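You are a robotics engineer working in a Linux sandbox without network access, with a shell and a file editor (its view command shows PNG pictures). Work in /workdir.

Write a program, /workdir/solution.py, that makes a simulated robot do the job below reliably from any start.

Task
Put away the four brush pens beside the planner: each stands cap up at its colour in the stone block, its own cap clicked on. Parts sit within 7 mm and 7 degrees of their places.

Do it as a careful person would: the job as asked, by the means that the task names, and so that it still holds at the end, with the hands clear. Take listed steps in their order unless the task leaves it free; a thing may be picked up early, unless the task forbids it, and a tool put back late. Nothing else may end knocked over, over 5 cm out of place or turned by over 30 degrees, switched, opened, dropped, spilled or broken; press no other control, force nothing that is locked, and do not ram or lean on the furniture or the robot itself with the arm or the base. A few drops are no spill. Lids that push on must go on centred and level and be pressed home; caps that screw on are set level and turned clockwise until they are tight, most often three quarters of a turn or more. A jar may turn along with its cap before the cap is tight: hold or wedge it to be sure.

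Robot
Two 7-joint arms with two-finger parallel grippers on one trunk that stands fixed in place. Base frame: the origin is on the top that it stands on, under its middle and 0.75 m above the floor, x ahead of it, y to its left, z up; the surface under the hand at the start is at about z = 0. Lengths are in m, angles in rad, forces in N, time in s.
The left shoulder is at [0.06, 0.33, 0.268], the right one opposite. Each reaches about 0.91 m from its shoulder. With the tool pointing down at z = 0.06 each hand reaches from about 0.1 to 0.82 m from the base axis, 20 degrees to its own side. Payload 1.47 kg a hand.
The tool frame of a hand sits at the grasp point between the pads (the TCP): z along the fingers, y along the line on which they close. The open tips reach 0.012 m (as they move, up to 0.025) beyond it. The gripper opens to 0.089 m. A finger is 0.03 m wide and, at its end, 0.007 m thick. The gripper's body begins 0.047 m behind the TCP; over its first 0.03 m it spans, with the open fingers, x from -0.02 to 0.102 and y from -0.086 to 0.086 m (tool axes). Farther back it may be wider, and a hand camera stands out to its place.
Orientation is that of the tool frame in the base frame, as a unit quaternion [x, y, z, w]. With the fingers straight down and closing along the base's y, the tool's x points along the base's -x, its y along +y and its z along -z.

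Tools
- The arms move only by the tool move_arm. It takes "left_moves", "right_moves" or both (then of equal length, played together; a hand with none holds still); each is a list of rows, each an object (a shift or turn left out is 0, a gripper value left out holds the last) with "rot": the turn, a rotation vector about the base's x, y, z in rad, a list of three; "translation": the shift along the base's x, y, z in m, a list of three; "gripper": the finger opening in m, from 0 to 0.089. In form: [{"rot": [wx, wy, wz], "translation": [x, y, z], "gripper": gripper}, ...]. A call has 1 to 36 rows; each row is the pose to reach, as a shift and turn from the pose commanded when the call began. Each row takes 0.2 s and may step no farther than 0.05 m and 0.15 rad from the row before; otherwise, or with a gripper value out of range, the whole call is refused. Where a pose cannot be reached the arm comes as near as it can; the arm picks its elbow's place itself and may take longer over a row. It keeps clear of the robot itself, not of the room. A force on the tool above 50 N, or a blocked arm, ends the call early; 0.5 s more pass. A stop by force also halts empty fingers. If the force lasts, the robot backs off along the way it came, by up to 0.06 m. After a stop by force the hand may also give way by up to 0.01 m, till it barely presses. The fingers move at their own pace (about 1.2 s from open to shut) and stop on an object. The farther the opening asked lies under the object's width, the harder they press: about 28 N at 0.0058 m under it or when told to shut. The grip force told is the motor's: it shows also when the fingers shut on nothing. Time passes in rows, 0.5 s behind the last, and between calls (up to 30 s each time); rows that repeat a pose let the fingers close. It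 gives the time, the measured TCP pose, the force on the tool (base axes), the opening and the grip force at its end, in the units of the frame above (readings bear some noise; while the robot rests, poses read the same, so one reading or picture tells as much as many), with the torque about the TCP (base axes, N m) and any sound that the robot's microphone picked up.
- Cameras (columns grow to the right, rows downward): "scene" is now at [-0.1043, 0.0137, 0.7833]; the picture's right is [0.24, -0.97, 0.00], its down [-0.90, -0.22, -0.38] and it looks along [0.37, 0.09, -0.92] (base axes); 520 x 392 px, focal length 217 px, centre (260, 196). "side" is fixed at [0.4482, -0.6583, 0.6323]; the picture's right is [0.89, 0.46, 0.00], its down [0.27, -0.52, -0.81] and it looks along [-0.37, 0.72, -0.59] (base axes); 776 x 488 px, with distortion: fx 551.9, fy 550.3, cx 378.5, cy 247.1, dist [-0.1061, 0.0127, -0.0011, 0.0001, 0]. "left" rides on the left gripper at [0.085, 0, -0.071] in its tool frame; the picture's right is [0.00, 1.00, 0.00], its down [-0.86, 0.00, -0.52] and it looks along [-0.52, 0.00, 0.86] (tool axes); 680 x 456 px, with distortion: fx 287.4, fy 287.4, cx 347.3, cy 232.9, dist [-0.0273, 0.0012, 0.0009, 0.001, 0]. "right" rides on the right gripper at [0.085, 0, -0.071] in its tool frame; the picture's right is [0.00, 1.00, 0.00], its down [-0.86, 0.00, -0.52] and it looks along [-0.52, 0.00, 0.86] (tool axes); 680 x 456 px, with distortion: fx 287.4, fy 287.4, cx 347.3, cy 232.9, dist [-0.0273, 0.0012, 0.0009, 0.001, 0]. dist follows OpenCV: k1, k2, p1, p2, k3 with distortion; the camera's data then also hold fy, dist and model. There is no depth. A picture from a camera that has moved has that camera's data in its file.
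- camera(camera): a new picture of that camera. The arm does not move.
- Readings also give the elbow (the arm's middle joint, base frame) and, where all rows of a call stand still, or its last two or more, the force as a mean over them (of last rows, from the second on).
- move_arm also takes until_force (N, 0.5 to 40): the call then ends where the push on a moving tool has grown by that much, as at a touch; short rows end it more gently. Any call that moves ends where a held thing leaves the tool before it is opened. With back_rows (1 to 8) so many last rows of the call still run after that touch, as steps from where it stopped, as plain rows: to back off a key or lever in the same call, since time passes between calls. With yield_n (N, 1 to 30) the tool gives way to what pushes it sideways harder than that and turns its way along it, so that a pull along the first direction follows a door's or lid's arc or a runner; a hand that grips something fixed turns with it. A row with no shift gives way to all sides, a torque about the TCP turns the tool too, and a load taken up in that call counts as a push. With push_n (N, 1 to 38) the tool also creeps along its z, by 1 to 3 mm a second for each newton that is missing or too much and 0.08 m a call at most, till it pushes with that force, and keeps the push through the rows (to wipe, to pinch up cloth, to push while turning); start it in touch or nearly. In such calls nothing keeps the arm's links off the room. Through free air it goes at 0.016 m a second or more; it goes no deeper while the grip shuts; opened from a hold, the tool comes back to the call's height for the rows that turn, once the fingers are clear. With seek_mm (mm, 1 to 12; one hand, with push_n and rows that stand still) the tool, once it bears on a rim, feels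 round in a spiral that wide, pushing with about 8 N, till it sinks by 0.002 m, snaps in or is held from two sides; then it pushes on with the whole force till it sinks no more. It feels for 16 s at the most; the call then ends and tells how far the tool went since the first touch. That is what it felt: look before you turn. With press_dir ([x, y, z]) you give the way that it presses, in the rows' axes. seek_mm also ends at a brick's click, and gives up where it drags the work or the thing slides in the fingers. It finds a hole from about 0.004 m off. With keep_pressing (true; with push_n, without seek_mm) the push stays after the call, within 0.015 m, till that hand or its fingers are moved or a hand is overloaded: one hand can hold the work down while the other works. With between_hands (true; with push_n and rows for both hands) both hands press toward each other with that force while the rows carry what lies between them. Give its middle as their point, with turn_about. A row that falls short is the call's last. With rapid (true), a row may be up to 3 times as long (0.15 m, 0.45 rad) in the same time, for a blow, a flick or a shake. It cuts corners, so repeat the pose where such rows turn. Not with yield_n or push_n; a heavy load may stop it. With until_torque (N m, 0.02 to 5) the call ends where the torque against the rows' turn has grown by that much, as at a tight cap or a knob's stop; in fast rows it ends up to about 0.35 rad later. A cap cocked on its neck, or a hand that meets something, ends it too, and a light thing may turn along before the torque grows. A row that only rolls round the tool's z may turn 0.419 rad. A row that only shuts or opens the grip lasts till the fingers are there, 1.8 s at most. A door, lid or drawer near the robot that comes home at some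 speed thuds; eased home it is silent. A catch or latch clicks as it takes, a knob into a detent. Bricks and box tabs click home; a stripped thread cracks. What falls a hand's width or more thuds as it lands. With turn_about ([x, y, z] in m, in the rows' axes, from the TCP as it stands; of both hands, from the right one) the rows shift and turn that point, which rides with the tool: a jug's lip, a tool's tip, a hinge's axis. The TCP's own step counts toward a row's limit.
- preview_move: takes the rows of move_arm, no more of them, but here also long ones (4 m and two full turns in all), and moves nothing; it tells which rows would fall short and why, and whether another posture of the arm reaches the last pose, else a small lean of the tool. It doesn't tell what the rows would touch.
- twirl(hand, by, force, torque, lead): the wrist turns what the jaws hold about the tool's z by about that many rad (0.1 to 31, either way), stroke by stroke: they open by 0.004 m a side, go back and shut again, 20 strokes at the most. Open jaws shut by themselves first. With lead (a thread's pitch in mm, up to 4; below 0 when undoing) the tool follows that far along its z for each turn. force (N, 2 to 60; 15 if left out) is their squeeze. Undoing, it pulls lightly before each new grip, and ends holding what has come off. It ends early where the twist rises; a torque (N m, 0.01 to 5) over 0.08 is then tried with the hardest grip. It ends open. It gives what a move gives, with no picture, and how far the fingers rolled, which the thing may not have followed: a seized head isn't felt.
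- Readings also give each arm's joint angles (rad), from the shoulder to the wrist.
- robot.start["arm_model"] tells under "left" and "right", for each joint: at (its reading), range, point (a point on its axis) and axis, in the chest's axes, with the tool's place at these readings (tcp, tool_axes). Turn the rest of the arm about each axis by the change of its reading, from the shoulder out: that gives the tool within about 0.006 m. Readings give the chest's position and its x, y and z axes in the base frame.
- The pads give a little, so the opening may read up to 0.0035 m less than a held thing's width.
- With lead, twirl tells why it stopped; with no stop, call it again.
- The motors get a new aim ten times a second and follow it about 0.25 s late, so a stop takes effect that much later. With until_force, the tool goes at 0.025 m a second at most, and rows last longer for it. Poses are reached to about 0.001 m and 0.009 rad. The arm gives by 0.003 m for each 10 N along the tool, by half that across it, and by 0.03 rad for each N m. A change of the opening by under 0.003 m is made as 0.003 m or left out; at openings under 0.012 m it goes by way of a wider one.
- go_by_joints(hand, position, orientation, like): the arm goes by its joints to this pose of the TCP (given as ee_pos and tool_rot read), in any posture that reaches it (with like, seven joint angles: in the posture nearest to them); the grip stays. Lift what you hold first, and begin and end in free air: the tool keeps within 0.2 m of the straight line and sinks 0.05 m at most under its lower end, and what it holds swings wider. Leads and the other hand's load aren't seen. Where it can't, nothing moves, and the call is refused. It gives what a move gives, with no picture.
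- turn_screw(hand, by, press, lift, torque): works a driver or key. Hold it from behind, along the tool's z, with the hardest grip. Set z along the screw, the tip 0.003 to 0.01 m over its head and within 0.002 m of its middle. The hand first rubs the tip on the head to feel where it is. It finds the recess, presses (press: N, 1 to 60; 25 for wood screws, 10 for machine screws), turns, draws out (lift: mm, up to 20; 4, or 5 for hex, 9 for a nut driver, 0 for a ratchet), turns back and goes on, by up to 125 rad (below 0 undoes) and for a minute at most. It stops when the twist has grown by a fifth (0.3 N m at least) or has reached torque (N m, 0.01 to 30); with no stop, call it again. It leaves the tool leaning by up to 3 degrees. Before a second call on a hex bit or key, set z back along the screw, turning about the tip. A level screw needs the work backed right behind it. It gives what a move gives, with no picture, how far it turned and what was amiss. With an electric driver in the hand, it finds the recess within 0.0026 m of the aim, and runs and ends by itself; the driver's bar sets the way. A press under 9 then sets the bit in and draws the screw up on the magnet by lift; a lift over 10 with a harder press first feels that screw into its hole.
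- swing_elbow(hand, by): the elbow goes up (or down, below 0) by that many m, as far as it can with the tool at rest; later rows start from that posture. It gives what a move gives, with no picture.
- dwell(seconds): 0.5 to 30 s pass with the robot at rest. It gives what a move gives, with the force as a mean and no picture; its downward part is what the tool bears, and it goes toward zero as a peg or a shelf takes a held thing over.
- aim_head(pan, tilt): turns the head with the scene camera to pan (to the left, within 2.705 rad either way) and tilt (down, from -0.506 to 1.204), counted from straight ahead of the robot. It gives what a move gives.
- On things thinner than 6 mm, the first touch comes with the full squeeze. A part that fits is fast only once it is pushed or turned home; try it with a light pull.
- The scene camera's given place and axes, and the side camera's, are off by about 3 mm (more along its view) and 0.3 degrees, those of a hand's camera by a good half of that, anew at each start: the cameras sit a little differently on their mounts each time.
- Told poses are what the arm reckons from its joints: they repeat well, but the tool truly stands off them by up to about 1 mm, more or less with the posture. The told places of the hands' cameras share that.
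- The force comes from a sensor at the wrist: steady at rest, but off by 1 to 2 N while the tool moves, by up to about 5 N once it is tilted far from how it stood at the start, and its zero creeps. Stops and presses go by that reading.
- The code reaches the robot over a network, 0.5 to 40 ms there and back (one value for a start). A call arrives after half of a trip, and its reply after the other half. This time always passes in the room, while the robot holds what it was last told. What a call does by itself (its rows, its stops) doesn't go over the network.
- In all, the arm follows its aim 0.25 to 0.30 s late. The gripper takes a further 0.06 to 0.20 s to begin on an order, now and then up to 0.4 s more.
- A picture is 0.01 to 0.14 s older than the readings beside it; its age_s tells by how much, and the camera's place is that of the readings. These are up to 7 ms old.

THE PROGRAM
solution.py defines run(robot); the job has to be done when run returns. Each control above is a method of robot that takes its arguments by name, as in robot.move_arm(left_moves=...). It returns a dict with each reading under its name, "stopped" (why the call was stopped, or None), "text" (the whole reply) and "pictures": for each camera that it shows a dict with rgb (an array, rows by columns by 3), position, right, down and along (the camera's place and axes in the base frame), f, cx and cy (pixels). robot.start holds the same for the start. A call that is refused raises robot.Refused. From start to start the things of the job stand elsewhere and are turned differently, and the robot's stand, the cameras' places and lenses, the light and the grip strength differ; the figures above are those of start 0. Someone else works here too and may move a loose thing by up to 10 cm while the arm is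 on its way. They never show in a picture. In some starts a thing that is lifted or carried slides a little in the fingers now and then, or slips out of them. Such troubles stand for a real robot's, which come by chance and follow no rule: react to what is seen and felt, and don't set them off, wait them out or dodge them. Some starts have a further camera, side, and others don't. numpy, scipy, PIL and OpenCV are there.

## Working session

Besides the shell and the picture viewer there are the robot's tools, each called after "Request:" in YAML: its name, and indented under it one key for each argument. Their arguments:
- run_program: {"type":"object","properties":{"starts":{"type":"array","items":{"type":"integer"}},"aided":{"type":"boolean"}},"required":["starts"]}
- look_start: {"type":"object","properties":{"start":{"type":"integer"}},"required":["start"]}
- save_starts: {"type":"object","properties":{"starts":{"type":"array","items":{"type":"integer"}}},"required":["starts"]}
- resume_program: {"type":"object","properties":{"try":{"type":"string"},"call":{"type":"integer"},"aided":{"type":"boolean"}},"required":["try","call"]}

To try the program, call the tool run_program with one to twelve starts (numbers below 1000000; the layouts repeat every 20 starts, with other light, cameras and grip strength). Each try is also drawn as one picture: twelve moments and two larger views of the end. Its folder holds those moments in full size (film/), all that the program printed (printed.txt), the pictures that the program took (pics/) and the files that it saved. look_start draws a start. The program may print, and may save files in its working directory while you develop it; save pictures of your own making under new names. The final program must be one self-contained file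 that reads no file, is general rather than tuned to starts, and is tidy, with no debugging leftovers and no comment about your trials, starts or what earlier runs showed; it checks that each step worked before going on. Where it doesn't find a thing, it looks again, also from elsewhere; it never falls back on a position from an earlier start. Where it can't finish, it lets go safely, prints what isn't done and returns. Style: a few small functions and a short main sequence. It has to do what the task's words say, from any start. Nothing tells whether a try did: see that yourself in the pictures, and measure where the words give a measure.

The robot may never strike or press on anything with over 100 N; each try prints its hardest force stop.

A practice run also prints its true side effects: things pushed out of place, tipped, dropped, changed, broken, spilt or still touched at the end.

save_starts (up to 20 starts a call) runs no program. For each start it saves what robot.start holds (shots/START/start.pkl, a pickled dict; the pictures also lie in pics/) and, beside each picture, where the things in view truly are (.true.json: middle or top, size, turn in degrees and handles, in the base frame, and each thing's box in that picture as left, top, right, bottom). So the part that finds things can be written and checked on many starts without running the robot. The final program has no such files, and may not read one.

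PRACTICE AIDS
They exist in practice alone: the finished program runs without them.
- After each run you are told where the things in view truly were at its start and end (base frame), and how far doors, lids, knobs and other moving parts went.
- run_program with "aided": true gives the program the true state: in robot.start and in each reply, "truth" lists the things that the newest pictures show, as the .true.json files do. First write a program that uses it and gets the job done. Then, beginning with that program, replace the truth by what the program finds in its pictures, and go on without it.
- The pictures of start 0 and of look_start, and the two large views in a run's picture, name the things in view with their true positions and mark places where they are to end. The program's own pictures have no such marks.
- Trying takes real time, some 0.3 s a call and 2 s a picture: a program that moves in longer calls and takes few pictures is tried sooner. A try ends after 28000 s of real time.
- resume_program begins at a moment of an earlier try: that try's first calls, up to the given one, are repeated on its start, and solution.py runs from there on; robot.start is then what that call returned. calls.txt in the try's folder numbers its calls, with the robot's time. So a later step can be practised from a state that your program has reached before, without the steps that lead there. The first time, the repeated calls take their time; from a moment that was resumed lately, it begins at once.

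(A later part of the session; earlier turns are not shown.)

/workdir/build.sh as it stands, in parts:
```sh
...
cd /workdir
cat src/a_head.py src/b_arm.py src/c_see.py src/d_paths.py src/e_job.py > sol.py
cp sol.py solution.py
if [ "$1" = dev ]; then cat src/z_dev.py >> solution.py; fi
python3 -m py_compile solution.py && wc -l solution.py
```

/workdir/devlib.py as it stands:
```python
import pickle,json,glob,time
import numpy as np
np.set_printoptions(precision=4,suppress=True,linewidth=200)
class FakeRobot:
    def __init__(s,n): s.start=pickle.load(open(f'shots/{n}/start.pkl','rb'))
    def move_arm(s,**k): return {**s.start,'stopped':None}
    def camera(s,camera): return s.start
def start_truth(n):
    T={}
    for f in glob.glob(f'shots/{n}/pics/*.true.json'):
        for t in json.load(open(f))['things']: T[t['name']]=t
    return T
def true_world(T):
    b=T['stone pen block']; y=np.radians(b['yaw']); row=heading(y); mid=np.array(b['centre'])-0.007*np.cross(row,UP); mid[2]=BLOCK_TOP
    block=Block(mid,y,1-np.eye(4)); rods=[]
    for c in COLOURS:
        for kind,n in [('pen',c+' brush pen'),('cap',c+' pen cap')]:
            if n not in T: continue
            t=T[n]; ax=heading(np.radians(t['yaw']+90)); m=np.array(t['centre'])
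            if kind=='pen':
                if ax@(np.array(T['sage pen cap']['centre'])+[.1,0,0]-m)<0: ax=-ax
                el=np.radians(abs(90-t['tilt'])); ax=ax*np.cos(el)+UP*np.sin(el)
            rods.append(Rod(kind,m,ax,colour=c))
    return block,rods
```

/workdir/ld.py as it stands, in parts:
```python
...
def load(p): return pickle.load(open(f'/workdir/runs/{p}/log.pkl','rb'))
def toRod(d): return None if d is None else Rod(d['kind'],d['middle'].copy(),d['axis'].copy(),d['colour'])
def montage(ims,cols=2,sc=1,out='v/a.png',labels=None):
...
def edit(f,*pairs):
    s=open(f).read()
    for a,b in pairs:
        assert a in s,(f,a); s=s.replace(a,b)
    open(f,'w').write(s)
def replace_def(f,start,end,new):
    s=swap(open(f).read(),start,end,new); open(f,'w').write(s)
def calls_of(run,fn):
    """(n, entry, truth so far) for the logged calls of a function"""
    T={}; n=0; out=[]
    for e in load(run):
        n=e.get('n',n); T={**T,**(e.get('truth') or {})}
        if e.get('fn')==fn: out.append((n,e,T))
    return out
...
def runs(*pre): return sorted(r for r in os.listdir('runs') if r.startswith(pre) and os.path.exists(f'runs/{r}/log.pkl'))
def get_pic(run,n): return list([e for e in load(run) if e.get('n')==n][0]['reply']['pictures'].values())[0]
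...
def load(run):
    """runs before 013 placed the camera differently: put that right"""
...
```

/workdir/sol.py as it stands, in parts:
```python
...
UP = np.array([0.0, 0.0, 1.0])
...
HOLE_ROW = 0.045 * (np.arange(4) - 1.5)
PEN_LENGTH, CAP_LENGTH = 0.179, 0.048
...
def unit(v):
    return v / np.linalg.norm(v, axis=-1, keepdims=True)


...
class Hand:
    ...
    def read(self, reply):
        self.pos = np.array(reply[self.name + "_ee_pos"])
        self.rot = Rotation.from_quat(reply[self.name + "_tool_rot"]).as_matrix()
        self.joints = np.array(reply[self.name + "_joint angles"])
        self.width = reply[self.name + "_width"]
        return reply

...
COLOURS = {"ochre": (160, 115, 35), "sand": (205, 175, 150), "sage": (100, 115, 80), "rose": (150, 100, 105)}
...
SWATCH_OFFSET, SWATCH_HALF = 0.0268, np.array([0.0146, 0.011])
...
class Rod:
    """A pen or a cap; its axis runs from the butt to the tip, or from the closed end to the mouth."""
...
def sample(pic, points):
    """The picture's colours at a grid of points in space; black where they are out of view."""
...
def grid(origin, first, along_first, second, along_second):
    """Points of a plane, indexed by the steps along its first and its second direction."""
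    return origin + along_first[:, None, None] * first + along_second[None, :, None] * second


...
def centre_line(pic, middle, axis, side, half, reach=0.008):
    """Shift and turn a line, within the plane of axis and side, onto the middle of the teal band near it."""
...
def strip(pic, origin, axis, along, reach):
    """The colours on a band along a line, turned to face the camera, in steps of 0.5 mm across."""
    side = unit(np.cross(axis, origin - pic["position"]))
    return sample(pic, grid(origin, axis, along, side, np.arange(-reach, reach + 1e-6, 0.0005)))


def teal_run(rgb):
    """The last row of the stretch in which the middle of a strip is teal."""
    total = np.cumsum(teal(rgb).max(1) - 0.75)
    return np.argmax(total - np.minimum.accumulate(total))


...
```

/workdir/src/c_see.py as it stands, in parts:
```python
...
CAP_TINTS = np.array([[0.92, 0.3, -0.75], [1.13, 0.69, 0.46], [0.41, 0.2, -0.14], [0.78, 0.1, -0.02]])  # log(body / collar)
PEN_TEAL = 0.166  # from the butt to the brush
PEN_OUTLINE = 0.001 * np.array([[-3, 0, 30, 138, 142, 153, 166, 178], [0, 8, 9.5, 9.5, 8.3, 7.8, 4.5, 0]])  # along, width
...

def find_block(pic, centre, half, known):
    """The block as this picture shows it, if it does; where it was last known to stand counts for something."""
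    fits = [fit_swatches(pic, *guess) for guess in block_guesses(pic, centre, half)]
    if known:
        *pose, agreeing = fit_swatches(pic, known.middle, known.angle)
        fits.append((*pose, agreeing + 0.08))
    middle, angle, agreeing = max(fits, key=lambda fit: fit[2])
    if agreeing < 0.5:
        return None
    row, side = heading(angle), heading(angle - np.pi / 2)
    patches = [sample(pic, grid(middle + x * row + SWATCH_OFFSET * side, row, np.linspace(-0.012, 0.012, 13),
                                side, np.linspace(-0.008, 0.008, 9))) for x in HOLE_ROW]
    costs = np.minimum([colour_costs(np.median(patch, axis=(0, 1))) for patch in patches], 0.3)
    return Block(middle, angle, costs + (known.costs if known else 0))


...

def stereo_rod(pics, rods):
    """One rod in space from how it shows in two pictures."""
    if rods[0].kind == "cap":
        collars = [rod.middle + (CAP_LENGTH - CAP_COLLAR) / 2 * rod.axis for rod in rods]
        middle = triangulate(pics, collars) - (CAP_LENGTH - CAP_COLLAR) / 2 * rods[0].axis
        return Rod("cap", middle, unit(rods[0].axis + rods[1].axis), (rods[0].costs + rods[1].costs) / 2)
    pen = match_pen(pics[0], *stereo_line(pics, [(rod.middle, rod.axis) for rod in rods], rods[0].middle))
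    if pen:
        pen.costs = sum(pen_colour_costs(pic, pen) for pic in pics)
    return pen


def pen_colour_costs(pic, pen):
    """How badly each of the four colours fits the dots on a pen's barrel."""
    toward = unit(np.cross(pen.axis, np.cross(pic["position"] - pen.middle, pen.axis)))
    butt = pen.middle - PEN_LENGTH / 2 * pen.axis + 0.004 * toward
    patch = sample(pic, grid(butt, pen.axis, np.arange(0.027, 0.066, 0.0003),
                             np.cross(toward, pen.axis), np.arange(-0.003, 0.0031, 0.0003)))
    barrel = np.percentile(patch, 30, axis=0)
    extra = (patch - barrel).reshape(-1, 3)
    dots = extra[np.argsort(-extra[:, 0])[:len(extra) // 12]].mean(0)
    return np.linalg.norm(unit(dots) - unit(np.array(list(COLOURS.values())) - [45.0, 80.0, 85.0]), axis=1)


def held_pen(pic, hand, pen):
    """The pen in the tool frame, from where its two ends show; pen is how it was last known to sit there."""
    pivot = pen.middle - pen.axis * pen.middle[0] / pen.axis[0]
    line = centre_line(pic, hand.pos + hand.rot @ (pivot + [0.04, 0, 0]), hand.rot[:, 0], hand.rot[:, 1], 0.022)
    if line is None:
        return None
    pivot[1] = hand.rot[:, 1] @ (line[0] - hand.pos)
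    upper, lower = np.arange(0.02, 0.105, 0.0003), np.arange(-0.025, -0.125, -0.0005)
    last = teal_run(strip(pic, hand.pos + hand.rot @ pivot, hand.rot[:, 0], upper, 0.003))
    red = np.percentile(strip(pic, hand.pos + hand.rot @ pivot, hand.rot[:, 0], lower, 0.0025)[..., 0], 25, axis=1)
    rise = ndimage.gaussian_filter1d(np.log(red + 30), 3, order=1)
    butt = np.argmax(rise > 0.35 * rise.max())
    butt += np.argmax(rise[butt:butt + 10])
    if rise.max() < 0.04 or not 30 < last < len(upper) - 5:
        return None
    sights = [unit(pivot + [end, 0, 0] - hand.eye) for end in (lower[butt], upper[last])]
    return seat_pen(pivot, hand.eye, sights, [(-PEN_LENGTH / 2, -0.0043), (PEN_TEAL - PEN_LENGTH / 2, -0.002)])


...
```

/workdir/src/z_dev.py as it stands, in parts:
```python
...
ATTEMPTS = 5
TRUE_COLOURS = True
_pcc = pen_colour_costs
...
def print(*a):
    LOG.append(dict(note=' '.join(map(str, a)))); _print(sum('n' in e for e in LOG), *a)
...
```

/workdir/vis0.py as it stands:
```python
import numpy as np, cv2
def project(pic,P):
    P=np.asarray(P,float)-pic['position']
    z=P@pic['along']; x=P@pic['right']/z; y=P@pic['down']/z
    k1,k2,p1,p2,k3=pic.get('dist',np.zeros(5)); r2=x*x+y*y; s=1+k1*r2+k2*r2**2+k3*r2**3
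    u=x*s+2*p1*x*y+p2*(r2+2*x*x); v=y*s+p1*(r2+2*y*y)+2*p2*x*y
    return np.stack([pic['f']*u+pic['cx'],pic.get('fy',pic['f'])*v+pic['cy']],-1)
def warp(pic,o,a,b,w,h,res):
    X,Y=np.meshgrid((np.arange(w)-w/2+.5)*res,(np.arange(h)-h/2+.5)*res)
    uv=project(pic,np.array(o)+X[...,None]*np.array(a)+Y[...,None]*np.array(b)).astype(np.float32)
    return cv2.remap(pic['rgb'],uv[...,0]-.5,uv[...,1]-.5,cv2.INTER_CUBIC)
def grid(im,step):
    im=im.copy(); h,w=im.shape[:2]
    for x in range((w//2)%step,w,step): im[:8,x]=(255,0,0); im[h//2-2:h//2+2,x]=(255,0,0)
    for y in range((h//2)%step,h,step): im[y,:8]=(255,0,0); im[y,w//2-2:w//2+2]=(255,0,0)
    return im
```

View /workdir/v/a.png

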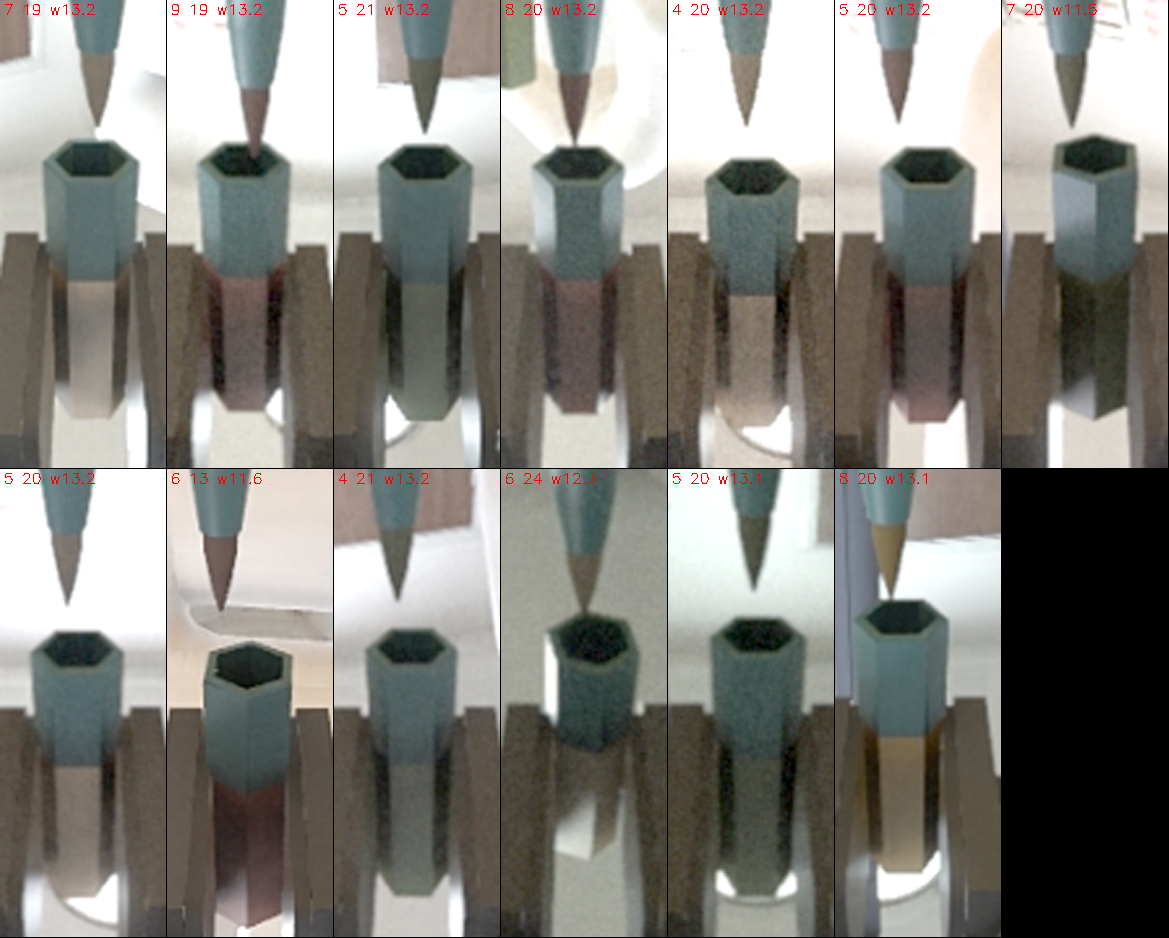

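```bash
cd /workdir && cat > t.py <<'E'
exec(open('ld.py').read())
ims=[get_pic('013_start6',240)['rgb']]
crops=[get_pic('013_start10',n)['rgb'][130:330,300:400] for n in (105,115,125,135,145,155)]
row=cv2.resize(np.hstack(crops),None,fx=2,fy=2,interpolation=cv2.INTER_CUBIC)
montage([ims[0],row],cols=1)
E
python3 t.py
```

```text
(no output)
```

View /workdir/v/a.png

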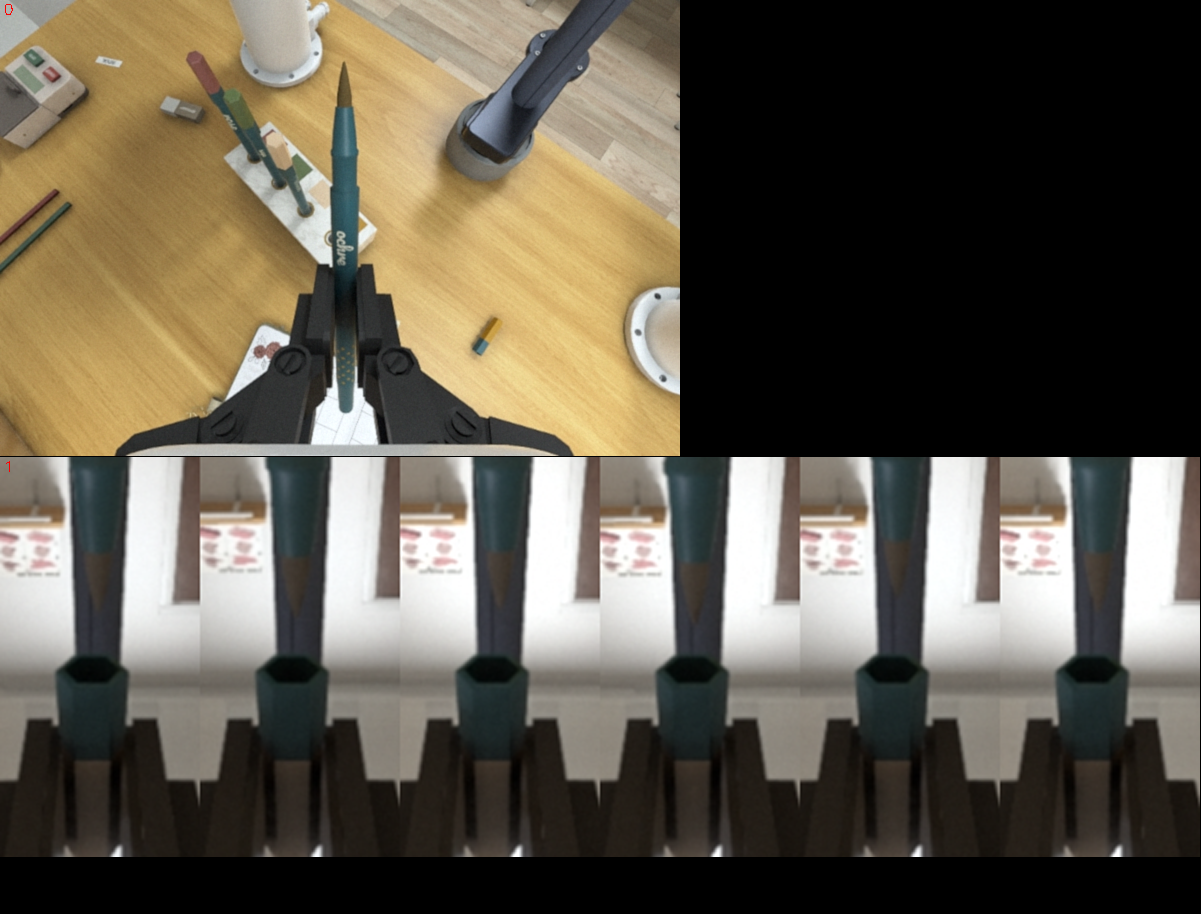

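```bash
cd /workdir && cat > ev_entry.py <<'E'
exec(open('ld.py').read())
f=lambda v,k=1:' '.join(f'{x:5.{k}f}' for x in np.ravel(v))
def pose(e):
    h=e['hand']; r=e['reply']; return np.array(r[h+'_ee_pos']),Rotation.from_quat(r[h+'_tool_rot']).as_matrix(),r[h+'_width']
for run in runs(*sys.argv[1:]):
    L=load(run); C=[e for e in L if 'n' in e or e.get('fn') in('stereo_line','in_tool')]; st=None
    for i,e in enumerate(C):
        if e.get('fn')=='in_tool': held=e['result']
        if e.get('fn')=='stereo_line': st=e['result'][0]; hole=e['args'][2]
        if e.get('call')=='camera' and e['stack'][-2]=='cap':
            pic=e['reply']['pictures'][e['hand']]
            p,rot,w=pose(C[i-1]); 
            pic={**pic,'position':pic['position']}
            # recover the calibrated eye from an earlier logged call
            ref=[x for x in L if x.get('fn')=='upright_line' and any(x['args'][0]['rgb'] is c['reply']['pictures'][c['hand']]['rgb'] for c in C[i-8:i] if c.get('call')=='camera')][-1]['args'][0]
            j=[k for k in range(i-8,i) if C[k].get('call')=='camera' and C[k]['reply']['pictures'][C[k]['hand']]['rgb'] is ref['rgb']][0]
            p0,r0,_=pose(C[j-1]); eye=(ref['position']-p0)@r0
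            pic['position']=p+rot@eye
            tip=hole+1.1*(st-hole); tip[2]=0.168
            a=centre_line(pic,tip,UP,rot[:,1],0.008)
            m=p+rot@(held['middle']+0.016*held['axis'])
            b=centre_line(pic,m,rot[:,0],rot[:,1],0.005,0.01)
            d=C[i+1]; p2,r2,_=pose(d)
            ya=((a[0]+a[1]*0.01-p)@rot[:,1]*1e3) if a else np.nan; yb=((b[0]-p)@rot[:,1]*1e3) if b else np.nan
            mouth=rot@(held['middle']+0.024*held['axis']); mouth2=r2@(held['middle']+0.024*held['axis'])
            t2=hole+1.17*(st-hole)
            print(run[4:],e['n'],e['hand'][0],f'w {w*1e3:.1f} pen y',f(ya),'cap y',f(yb),'stereo y',f((t2-p)@rot[:,1]*1e3),'drift(z,y)',f((p2+mouth2-p-mouth)@rot[:,[2,1]]*1e3),'| final off y',f(ya-yb-(p2+mouth2-p-mouth)@rot[:,1]*1e3),'z',f((t2-p2-mouth2)@rot[:,2]*1e3),f'{p2[2]*1e3:.0f}','STOP' if d['reply']['stopped'] else '')
E
python3 ev_entry.py 013
```

```text
Traceback (most recent call last):
  File "/workdir/ev_entry.py", line 10, in <module>
    if e.get('call')=='camera' and e['stack'][-2]=='cap':
                                   ~~~~~~~~~~^^^^
IndexError: list index out of range
```

```bash
cd /workdir && sed -i "s/e\['stack'\]\[-2\]=='cap'/e['stack'][-2:-1]==['cap']/" ev_entry.py && python3 ev_entry.py 013
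```

```text
start10 105 l w 13.2 pen y   0.7 cap y  -0.5 stereo y   0.7 drift(z,y)  -0.9   1.4 | final off y  -0.2 z   0.9 208 STOP
start10 115 l w 13.2 pen y   0.6 cap y  -0.4 stereo y   0.0 drift(z,y)   0.2   0.3 | final off y   0.6 z  -2.9 208 STOP
start10 125 l w 13.2 pen y   1.2 cap y  -0.4 stereo y   0.7 drift(z,y)   0.2   0.4 | final off y   1.2 z   2.9 208 STOP
start10 135 l w 13.2 pen y   0.4 cap y  -0.5 stereo y  -0.5 drift(z,y)   0.7   0.2 | final off y   0.6 z  -5.8 208 STOP
start10 145 l w 13.2 pen y   0.6 cap y  -0.4 stereo y   0.4 drift(z,y)   0.8   0.5 | final off y   0.5 z   6.4 208 STOP
start10 155 l w 13.2 pen y   1.0 cap y  -0.3 stereo y   0.5 drift(z,y)   0.5   0.5 | final off y   0.7 z  -0.1 198 
start10 206 l w 13.2 pen y   1.9 cap y  -0.6 stereo y   1.7 drift(z,y)   1.6   1.6 | final off y   0.9 z  -0.9 197 
start10 293 r w 13.2 pen y   0.3 cap y   1.0 stereo y   0.7 drift(z,y)  -0.2  -0.0 | final off y  -0.7 z   0.2 197 
start10 321 r w 13.2 pen y   1.9 cap y  -0.4 stereo y   0.7 drift(z,y)   0.6   0.6 | final off y   1.7 z  -0.2 209 STOP
start10 331 r w 13.2 pen y   1.2 cap y  -0.6 stereo y  -0.1 drift(z,y)  -0.7  -0.3 | final off y   2.2 z  -3.6 221 STOP
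start10 341 r w 13.2 pen y   0.8 cap y  -0.4 stereo y  -0.5 drift(z,y)   0.8  -1.0 | final off y   2.3 z   2.9 198 
start6 105 l w 13.2 pen y  -0.7 cap y   0.6 stereo y  -0.3 drift(z,y)   0.3   0.1 | final off y  -1.3 z  -0.3 198 
start6 166 r w 13.2 pen y   1.5 cap y  -0.0 stereo y   1.0 drift(z,y)   1.2   0.6 | final off y   1.0 z  -0.1 197 
start6 219 l w 13.2 pen y   0.7 cap y  -0.2 stereo y   0.2 drift(z,y)  -0.9   0.8 | final off y   0.1 z  -0.4 197 
start6 306 r w 13.2 pen y  -0.2 cap y   0.7 stereo y  -0.2 drift(z,y)   0.5   0.3 | final off y  -1.2 z  -0.2 197 
start7 107 l w 13.2 pen y   0.3 cap y  -0.8 stereo y   0.3 drift(z,y)   0.1   0.5 | final off y   0.6 z   0.2 198 
start7 159 r w 13.2 pen y  -0.5 cap y  -0.4 stereo y  -0.6 drift(z,y)  -0.0  -0.6 | final off y   0.5 z   0.3 198 
start7 211 l w 11.5 pen y   0.1 cap y   0.2 stereo y   0.4 drift(z,y)  -0.0   0.7 | final off y  -0.7 z  -0.4 208 STOP
start7 221 l w 11.5 pen y  -0.8 cap y   0.2 stereo y  -0.0 drift(z,y)  -0.6  -0.3 | final off y  -0.6 z  -2.8 197 
start7 274 r w 13.2 pen y   0.5 cap y   1.7 stereo y  -0.0 drift(z,y)  -1.0  -0.0 | final off y  -1.2 z   0.5 197 
start8 156 r w 11.6 pen y   0.1 cap y  -0.2 stereo y   0.2 drift(z,y)  -0.5  -0.2 | final off y   0.6 z  -0.2 208 STOP
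start8 166 r w 11.6 pen y   0.6 cap y   0.0 stereo y   0.7 drift(z,y)  -1.2   0.4 | final off y   0.2 z  -2.2 197 
start8 194 l w 13.2 pen y   0.7 cap y   0.3 stereo y   0.4 drift(z,y)   0.1  -0.0 | final off y   0.4 z   0.2 197 
start8 246 l w 13.2 pen y  -0.3 cap y   0.0 stereo y  -1.0 drift(z,y)   1.0  -0.4 | final off y   0.1 z   0.3 198 
start8 305 r w 11.6 pen y  -0.4 cap y   0.1 stereo y  -0.3 drift(z,y)  -0.6  -0.2 | final off y  -0.3 z   0.5 208 STOP
start8 315 r w 11.6 pen y   0.4 cap y   0.1 stereo y  -0.0 drift(z,y)   0.4   0.3 | final off y  -0.0 z  -3.0 197 
```

```bash
cd /workdir && cat > pc.py <<'E'
exec(open('ld.py').read())
D=[]
for run in runs('011','012','013',*sys.argv[1:]):
    for n,e,T in calls_of(run,'pen_colour_costs'):
        pic,pen=e['args']; pen=toRod(pen)
        c=min(COLOURS,key=lambda c:np.linalg.norm(np.array(T[c+' brush pen']['centre'])-pen.middle) if c+' brush pen' in T else 9)
        if np.linalg.norm(np.array(T[c+' brush pen']['centre'])-pen.middle)<0.012: D.append((run,n,c,pic,pen))
pickle.dump([(r,n,c,p,pen.middle,pen.axis) for r,n,c,p,pen in D],open('pc.pkl','wb'))
print(len(D))
ims=[];seen=set()
for c in COLOURS:
    rows=[]
    for run,n,cc,pic,pen in D:
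        if cc!=c or (run,c) in seen: continue
        seen.add((run,c))
        butt=pen.middle-PEN_LENGTH/2*pen.axis
        side=unit(np.cross(pen.axis,pen.middle-pic['position']))
        rows.append(np.hstack([sample(pic,grid(butt,side,np.arange(-.007,.007,.00025),pen.axis,np.arange(a,b,.00025))) for a,b in((.028,.066),(.152,.184))]))
    ims.append(np.vstack(rows))
montage(ims,cols=4,labels=list(COLOURS))
E
python3 pc.py
```

```text
172
```

View /workdir/v/a.png

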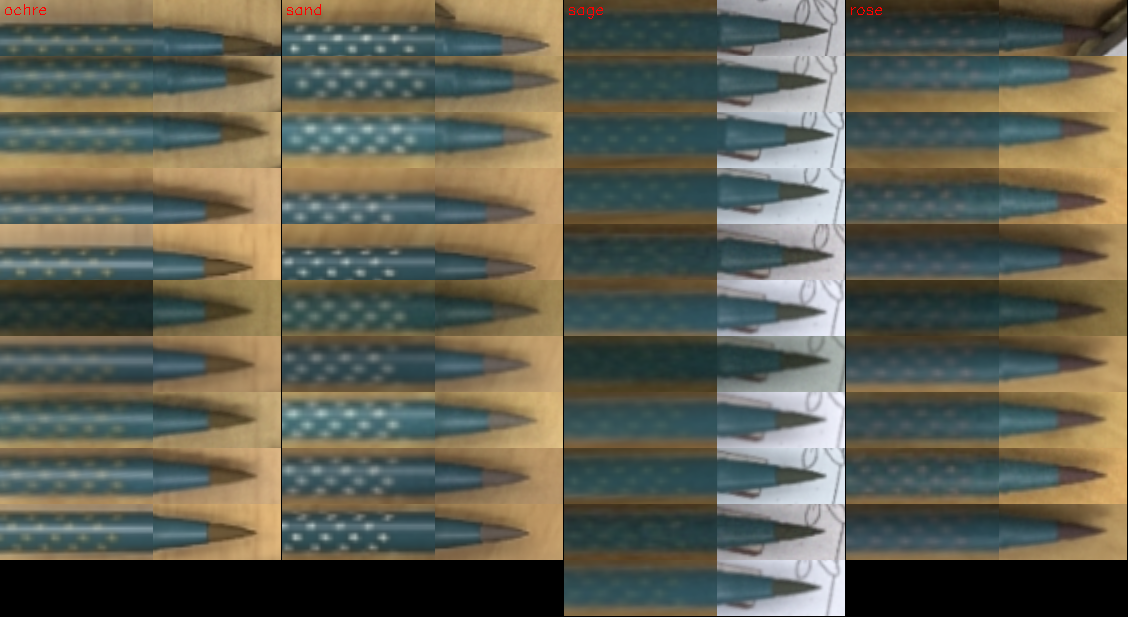

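```bash
cd /workdir && cat > pc2.py <<'E'
exec(open('ld.py').read())
D=pickle.load(open('pc.pkl','rb'))
def tint(pic,pen):
    rgb=strip(pic,pen.middle,pen.axis,np.arange(0.05,0.095,0.0005),0.0005)
    end=teal_run(rgb)
    cone,brush=rgb[end-14:end-3],rgb[end+4:end+12]
    return np.log(np.median(brush,axis=(0,1))+8)-np.log(np.median(cone,axis=(0,1))+8),end
X=[];Y=[];R=[]
for run,n,c,pic,m,a in D:
    if run<'013':
        side=unit(np.cross(a,m-pic['position'])); m,a=centre_line(pic,m,a,side,0.06)
    t,end=tint(pic,Rod('pen',m,a)); X.append(t); Y.append(list(COLOURS).index(c)); R.append((run,n,end))
X=np.array(X);Y=np.array(Y)
np.set_printoptions(precision=2,suppress=True)
print('end range',min(r[2] for r in R),max(r[2] for r in R))
for k,c in enumerate(COLOURS): print(c,X[Y==k].mean(0),X[Y==k].std(0),'chroma sd',(X[Y==k]-X[Y==k].mean(1,keepdims=True)).std(0))
M=np.array([X[Y==k].mean(0) for k in range(4)])
for w in (1,0.5,0.3,0):
    d=X[:,None]-M; d=d-(1-w)*d.mean(-1,keepdims=True); C=np.linalg.norm(d,axis=-1)
    own=C[np.arange(len(Y)),Y]; oth=np.where(np.eye(4)[Y]>0,9,C).min(1)
    print(w,'wrong',(own>oth).sum(),'min margin',np.sort(oth-own)[:5],'own max',own.max())
import matplotlib; matplotlib.use('Agg'); import matplotlib.pyplot as plt
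fig,ax=plt.subplots(1,2,figsize=(10,4.5))
for k,c in enumerate(['gold','tan','green','crimson']):
    x=X[Y==k]; ax[0].scatter(x[:,0]-x[:,1],x[:,1]-x[:,2],c=c,s=10); ax[1].scatter(x[:,0]-x[:,1],x.mean(1),c=c,s=10)
plt.savefig('v/a.png',dpi=80)
E
python3 pc2.py
```

```text
end range 46 63
ochre [ 0.18 -0.28 -0.74] [0.07 0.04 0.04] chroma sd [0.02 0.01 0.01]
sand [ 0.31 -0.07 -0.22] [0.06 0.04 0.04] chroma sd [0.02 0.01 0.01]
sage [ 0.09 -0.21 -0.41] [0.07 0.04 0.04] chroma sd [0.02 0.01 0.01]
rose [ 0.16 -0.36 -0.45] [0.06 0.04 0.04] chroma sd [0.02 0.01 0.01]
1 wrong 1 min margin [-0.01  0.01  0.01  0.02  0.03] own max 0.22576235
0.5 wrong 1 min margin [-0.    0.    0.    0.01  0.02] own max 0.1199092
0.3 wrong 1 min margin [-0.    0.    0.01  0.01  0.02] own max 0.081069484
0 wrong 6 min margin [-0.01 -0.   -0.   -0.   -0.  ] own max 0.057566296Traceback (most recent call last):
  File "/workdir/pc2.py", line 22, in <module>
    import matplotlib; matplotlib.use('Agg'); import matplotlib.pyplot as plt
    ^^^^^^^^^^^^^^^^^
ModuleNotFoundError: No module named 'matplotlib'
```

```bash
cd /workdir && cat > pc2.py <<'E'
exec(open('ld.py').read())
D=pickle.load(open('pc.pkl','rb'))
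def tint(pic,pen):
    rgb=strip(pic,pen.middle,pen.axis,np.arange(0.05,0.095,0.0005),0.0005)
    end=teal_run(rgb)
    cone,brush=rgb[end-14:end-3],rgb[end+4:end+12]
    t=np.log(np.median(brush,axis=(0,1))+8)-np.log(np.median(cone,axis=(0,1))+8)
    b=np.log(strip(pic,pen.middle,pen.axis,np.arange(0.015,0.072,0.0005)-PEN_LENGTH/2,0.003).mean(1)+8)
    dots=b[32:76].mean(0)-(b[:12].mean(0)*0.45+0.55*b[-16:].mean(0))
    return np.r_[t,dots],b
X=[];Y=[];R=[];B=[]
for run,n,c,pic,m,a in D:
    if run<'013':
        side=unit(np.cross(a,m-pic['position'])); m,a=centre_line(pic,m,a,side,0.06)
    t,b=tint(pic,Rod('pen',m,a)); X.append(t); Y.append(list(COLOURS).index(c)); R.append((run,n,c)); B.append(b)
X=np.array(X);Y=np.array(Y);B=np.array(B)
np.set_printoptions(precision=2,suppress=True,linewidth=200)
print((B[Y==1][...,0].mean(0)-B[Y==2][...,0].mean(0))[::4])
for k,c in enumerate(COLOURS): print(c,X[Y==k].mean(0),X[Y==k].std(0))
M=np.array([X[Y==k].mean(0) for k in range(4)])
for cols in ([0,1,2],[3,4,5],[0,1,2,3],range(6)):
    cols=list(cols); S=np.cov((X-M[Y])[:,cols].T); W=np.linalg.inv(np.linalg.cholesky(S))
    C=np.linalg.norm((X[:,None]-M)[...,cols]@W.T,axis=-1)
    own=C[np.arange(len(Y)),Y]; oth=np.where(np.eye(4)[Y]>0,99,C).min(1)
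    print(cols,'wrong',(own>oth).sum(),'min margin',np.sort(oth-own)[:5],'own max',own.max(),[R[i] for i in np.argsort(oth-own)[:3]])
    print(np.linalg.norm((M[:,None]-M)[...,cols]@W.T,axis=-1)[np.triu_indices(4,1)])
E
python3 pc2.py
```

```text
[0.24 0.24 0.24 0.25 0.27 0.35 0.41 0.42 0.46 0.5  0.49 0.48 0.47 0.52 0.47 0.48 0.49 0.5  0.47 0.46 0.5  0.42 0.38 0.39 0.36 0.33 0.33 0.33 0.33]
ochre [ 0.18 -0.28 -0.74  0.19  0.07 -0.01] [0.07 0.04 0.04 0.02 0.02 0.03]
sand [ 0.31 -0.07 -0.22  0.26  0.15  0.11] [0.06 0.04 0.04 0.03 0.02 0.02]
sage [ 0.09 -0.21 -0.41  0.07  0.05  0.01] [0.07 0.04 0.04 0.02 0.03 0.03]
rose [ 0.16 -0.36 -0.45  0.13  0.01  0.  ] [0.06 0.04 0.04 0.02 0.01 0.01]
[0, 1, 2] wrong 0 min margin [1.67 2.51 2.51 3.36 3.42] own max 4.809733297193664 [('012_start7', 176, 'sage'), ('013_start8', 108, 'sage'), ('013_start8', 205, 'sage')]
[32.94 27.69 35.42  6.36 16.32 17.65]
[3, 4, 5] wrong 0 min margin [4.28 4.45 4.66 4.86 5.1 ] own max 4.543365352210947 [('013_start10', 57, 'sand'), ('011_start6', 145, 'ochre'), ('013_start10', 63, 'sand')]
[ 9.14 10.08 19.15 10.73 12.37 16.11]
[0, 1, 2, 3] wrong 0 min margin [4.42 6.25 6.56 6.7  7.02] own max 4.848750589355564 [('013_start10', 57, 'sand'), ('013_start8', 205, 'sage'), ('012_start8', 284, 'sage')]
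[32.94 29.21 35.79 10.82 16.95 18.14]
[0, 1, 2, 3, 4, 5] wrong 0 min margin [6.64 7.26 7.86 8.23 8.27] own max 5.1277668165256145 [('013_start10', 57, 'sand'), ('012_start8', 55, 'sand'), ('013_start10', 63, 'sand')]
[34.63 30.91 41.61 12.47 20.34 24.56]
```

```bash
cd /workdir && cat > t.py <<'E'
exec(open('ld.py').read())
replace_def('src/c_see.py','def pen_colour_costs','def held_pen','''def pen_tints(pic, pen):
    """How a pen's brush differs from the cone behind it, and its dotted stretch from the plain barrel."""
    butt, stations = pen.middle - PEN_LENGTH / 2 * pen.axis, np.arange(0.14, 0.185, 0.0005)

    def shade(start, end, reach):
        return np.log(strip(pic, butt, pen.axis, np.arange(start, end, 0.0005), reach).mean((0, 1)) + 8)

    edge = stations[teal_run(strip(pic, butt, pen.axis, stations, 0.0005))]
    return np.array([shade(edge + 0.002, edge + 0.006, 0.0005) - shade(edge - 0.007, edge - 0.0015, 0.0005),
                     shade(0.031, 0.053, 0.003) - (shade(0.015, 0.021, 0.003) + shade(0.064, 0.072, 0.003)) / 2])


def pen_colour_costs(pic, pen):
    """How badly each of the four colours fits a pen; hue counts for more than brightness."""
    off = (pen_tints(pic, pen) - PEN_TINTS) * [[1], [2]]
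    return np.linalg.norm(off - 0.6 * off.mean(-1, keepdims=True), axis=(1, 2))


''')
E
python3 t.py; cat > pc3.py <<'E'
exec(open('ld.py').read())
D=pickle.load(open('pc.pkl','rb'))
X=[];Y=[];R=[]
for run,n,c,pic,m,a in D:
    if run<'013':
        side=unit(np.cross(a,m-pic['position'])); m,a=centre_line(pic,m,a,side,0.06)
    X.append(pen_tints(pic,Rod('pen',m,a))); Y.append(list(COLOURS).index(c)); R.append((run,n,c))
X=np.array(X);Y=np.array(Y)
np.set_printoptions(precision=2,suppress=True,linewidth=200)
M=np.array([X[Y==k].mean(0) for k in range(4)]); print(M.round(2).tolist())
for wd in (1,2,3):
  for b in (0.3,0.6,0.75):
    off=(X[:,None]-M)*[[1],[wd]]; C=np.linalg.norm(off-b*off.mean(-1,keepdims=True),axis=(2,3))
    own=C[np.arange(len(Y)),Y]; oth=np.where(np.eye(4)[Y]>0,99,C).min(1)
    print(wd,b,'wrong',(own>oth).sum(),'worst ratios',np.sort(own/oth)[::-1][:5],'own max',own.max().round(2))
E
python3 pc3.py
```

```text
[[[0.18000000715255737, -0.2800000011920929, -0.7400000095367432], [0.1899999976158142, 0.07000000029802322, -0.009999999776482582]], [[0.30000001192092896, -0.07000000029802322, -0.23000000417232513], [0.25999999046325684, 0.15000000596046448, 0.10999999940395355]], [[0.07999999821186066, -0.2199999988079071, -0.41999998688697815], [0.07000000029802322, 0.05000000074505806, 0.009999999776482582]], [[0.1599999964237213, -0.36000001430511475, -0.46000000834465027], [0.12999999523162842, 0.019999999552965164, 0.009999999776482582]]]
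1 0.3 wrong 0 worst ratios [0.68 0.62 0.58 0.57 0.54] own max 0.17
1 0.6 wrong 0 worst ratios [0.58 0.54 0.53 0.51 0.46] own max 0.11
1 0.75 wrong 0 worst ratios [0.51 0.49 0.49 0.46 0.44] own max 0.08
2 0.3 wrong 0 worst ratios [0.61 0.6  0.59 0.57 0.56] own max 0.2
2 0.6 wrong 0 worst ratios [0.47 0.47 0.42 0.39 0.38] own max 0.12
2 0.75 wrong 0 worst ratios [0.39 0.39 0.38 0.37 0.37] own max 0.09
3 0.3 wrong 0 worst ratios [0.77 0.71 0.67 0.63 0.6 ] own max 0.3
3 0.6 wrong 0 worst ratios [0.59 0.49 0.43 0.42 0.41] own max 0.18
3 0.75 wrong 0 worst ratios [0.47 0.43 0.38 0.38 0.37] own max 0.14
```

```bash
cd /workdir && cat > t.py <<'E'
exec(open('ld.py').read())
edit('src/c_see.py',("off - 0.6 * off.mean","off - 0.75 * off.mean"),
("PEN_TEAL = 0.166","""PEN_TINTS = np.array([  # log(brush / cone), log(dotted / plain)
    [[0.18, -0.28, -0.74], [0.19, 0.07, -0.01]], [[0.3, -0.07, -0.23], [0.26, 0.15, 0.11]],
    [[0.08, -0.22, -0.42], [0.07, 0.05, 0.01]], [[0.16, -0.36, -0.46], [0.13, 0.02, 0.01]]])
PEN_TEAL = 0.166"""))
edit('src/z_dev.py',("TRUE_COLOURS = True","TRUE_COLOURS = False"))
np.set_printoptions(precision=2,suppress=True,linewidth=200)
out=[]
for run in runs('011','012','013'):
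    for n,e,T in calls_of(run,'stereo_rod'):
        r=e['result']
        if r and r['kind']=='cap':
            c=min(COLOURS,key=lambda c:np.linalg.norm(np.array(T[c+' pen cap']['centre'])-r['middle']) if c+' pen cap' in T else 9)
            d=np.linalg.norm(np.array(T[c+' pen cap']['centre'])-r['middle']); k=list(COLOURS).index(c)
            out.append((r['costs'][k]/np.delete(r['costs'],k).min(),run,n,c,r['costs'],round(d,3)))
out.sort(key=lambda o:-o[0]); print(len(out))
for o in out[:8]: print(o)
for run in runs('013'):
    res=[e['result'] for n,e,T in calls_of(run,'find_block') if e['result']]
    print(run,res[0]['costs'].round(2).tolist())
E
python3 t.py
```

```text
87
(np.float64(0.41937912230483), '012_start6', 417, 'rose', array([0.75, 0.96, 0.36, 0.15]), np.float64(0.005))
(np.float64(0.4141748807597962), '012_start6', 45, 'rose', array([0.75, 0.96, 0.35, 0.15]), np.float64(0.007))
(np.float64(0.41340162869414976), '012_start9', 30, 'sage', array([0.87, 0.93, 0.15, 0.37]), np.float64(0.002))
(np.float64(0.407871327854057), '012_start6', 185, 'rose', array([0.74, 0.97, 0.35, 0.14]), np.float64(0.006))
(np.float64(0.40221479240302804), '012_start9', 141, 'rose', array([0.73, 0.97, 0.38, 0.15]), np.float64(0.004))
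(np.float64(0.3935775215899665), '012_start9', 43, 'rose', array([0.74, 0.95, 0.38, 0.15]), np.float64(0.004))
(np.float64(0.3757287864008307), '013_start6', 149, 'rose', array([0.75, 0.95, 0.36, 0.14]), np.float64(0.004))
(np.float64(0.3728815890388225), '012_start6', 149, 'rose', array([0.75, 0.95, 0.37, 0.14]), np.float64(0.007))
013_start10 [[0.3, 0.3, 0.3, 0.3], [0.3, 0.04, 0.19, 0.19], [0.3, 0.18, 0.07, 0.3], [0.3, 0.14, 0.3, 0.05]]
013_start6 [[0.3, 0.3, 0.3, 0.3], [0.3, 0.06, 0.17, 0.21], [0.3, 0.21, 0.04, 0.3], [0.3, 0.14, 0.3, 0.05]]
013_start7 [[0.29, 0.3, 0.3, 0.3], [0.3, 0.02, 0.19, 0.19], [0.3, 0.17, 0.03, 0.3], [0.3, 0.16, 0.3, 0.08]]
013_start8 [[0.3, 0.3, 0.3, 0.3], [0.3, 0.06, 0.19, 0.2], [0.3, 0.2, 0.07, 0.3], [0.3, 0.15, 0.3, 0.03]]
```

```bash
cd /workdir && cat > t.py <<'E'
exec(open('ld.py').read())
np.set_printoptions(precision=2,suppress=True,linewidth=200)
P=[]
for run in runs('012','013'):
    for n,e,T in calls_of(run,'find_block')[:1]:
        r=e['result']; pic=e['args'][0]
        if not r: continue
        row,side=r['row'],r['side']
        p=[np.median(sample(pic, grid(r['middle'] + x * row + SWATCH_OFFSET * side, row, np.linspace(-0.012, 0.012, 13), side, np.linspace(-0.008, 0.008, 9))),axis=(0,1)) for x in HOLE_ROW]
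        P.append(p); print(run,np.array(p).round().astype(int).tolist())
print(np.exp(np.log(np.array(P)+8).mean(0))-8)
E
python3 t.py; cat feas.py
```

```text
exec(open('ld.py').read())
from multiprocessing import Pool
def one(n):
    job=Job(FakeRobot(n)); job.block,job.loose=true_world(start_truth(n)); out=[]
    for c in sorted(COLOURS,key=job.crowding):
        for kind,mp in (('pen',pen_path),('cap',cap_path)):
            rod=job.take_on(kind,c)
            try: hand,grip,route,j=job.choose_grasp(rod)
            except Trouble: out.append(f'{c[:2]}{kind[0]}:NOGRASP'); continue
            pos,rot=grasp_pose(rod,grip); held=Rod(kind,(rod.middle-pos)@rot,rod.axis@rot); angles=job.bearings(kind,c)
            r,i,_=hand.plan([mp(job.block,job.block.holes[c],held,a) for a in angles],job.posts(hand,but=c))
            out.append(f'{c[:2]}{kind[0]}:{hand.name[0]}{GRIPS.index(grip)} {r:.2f}@{np.degrees(angles[i]):.0f}')
            job.to_do[kind].remove(c)
            if r>0.2: out.pop()
    return f'{n} '+' '.join(out)
with Pool(2) as p: print('\n'.join(p.map(one,range(20))))Traceback (most recent call last):
  File "/workdir/t.py", line 8, in <module>
    row,side=r['row'],r['side']
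                      ~^^^^^^^^
KeyError: 'side'
```

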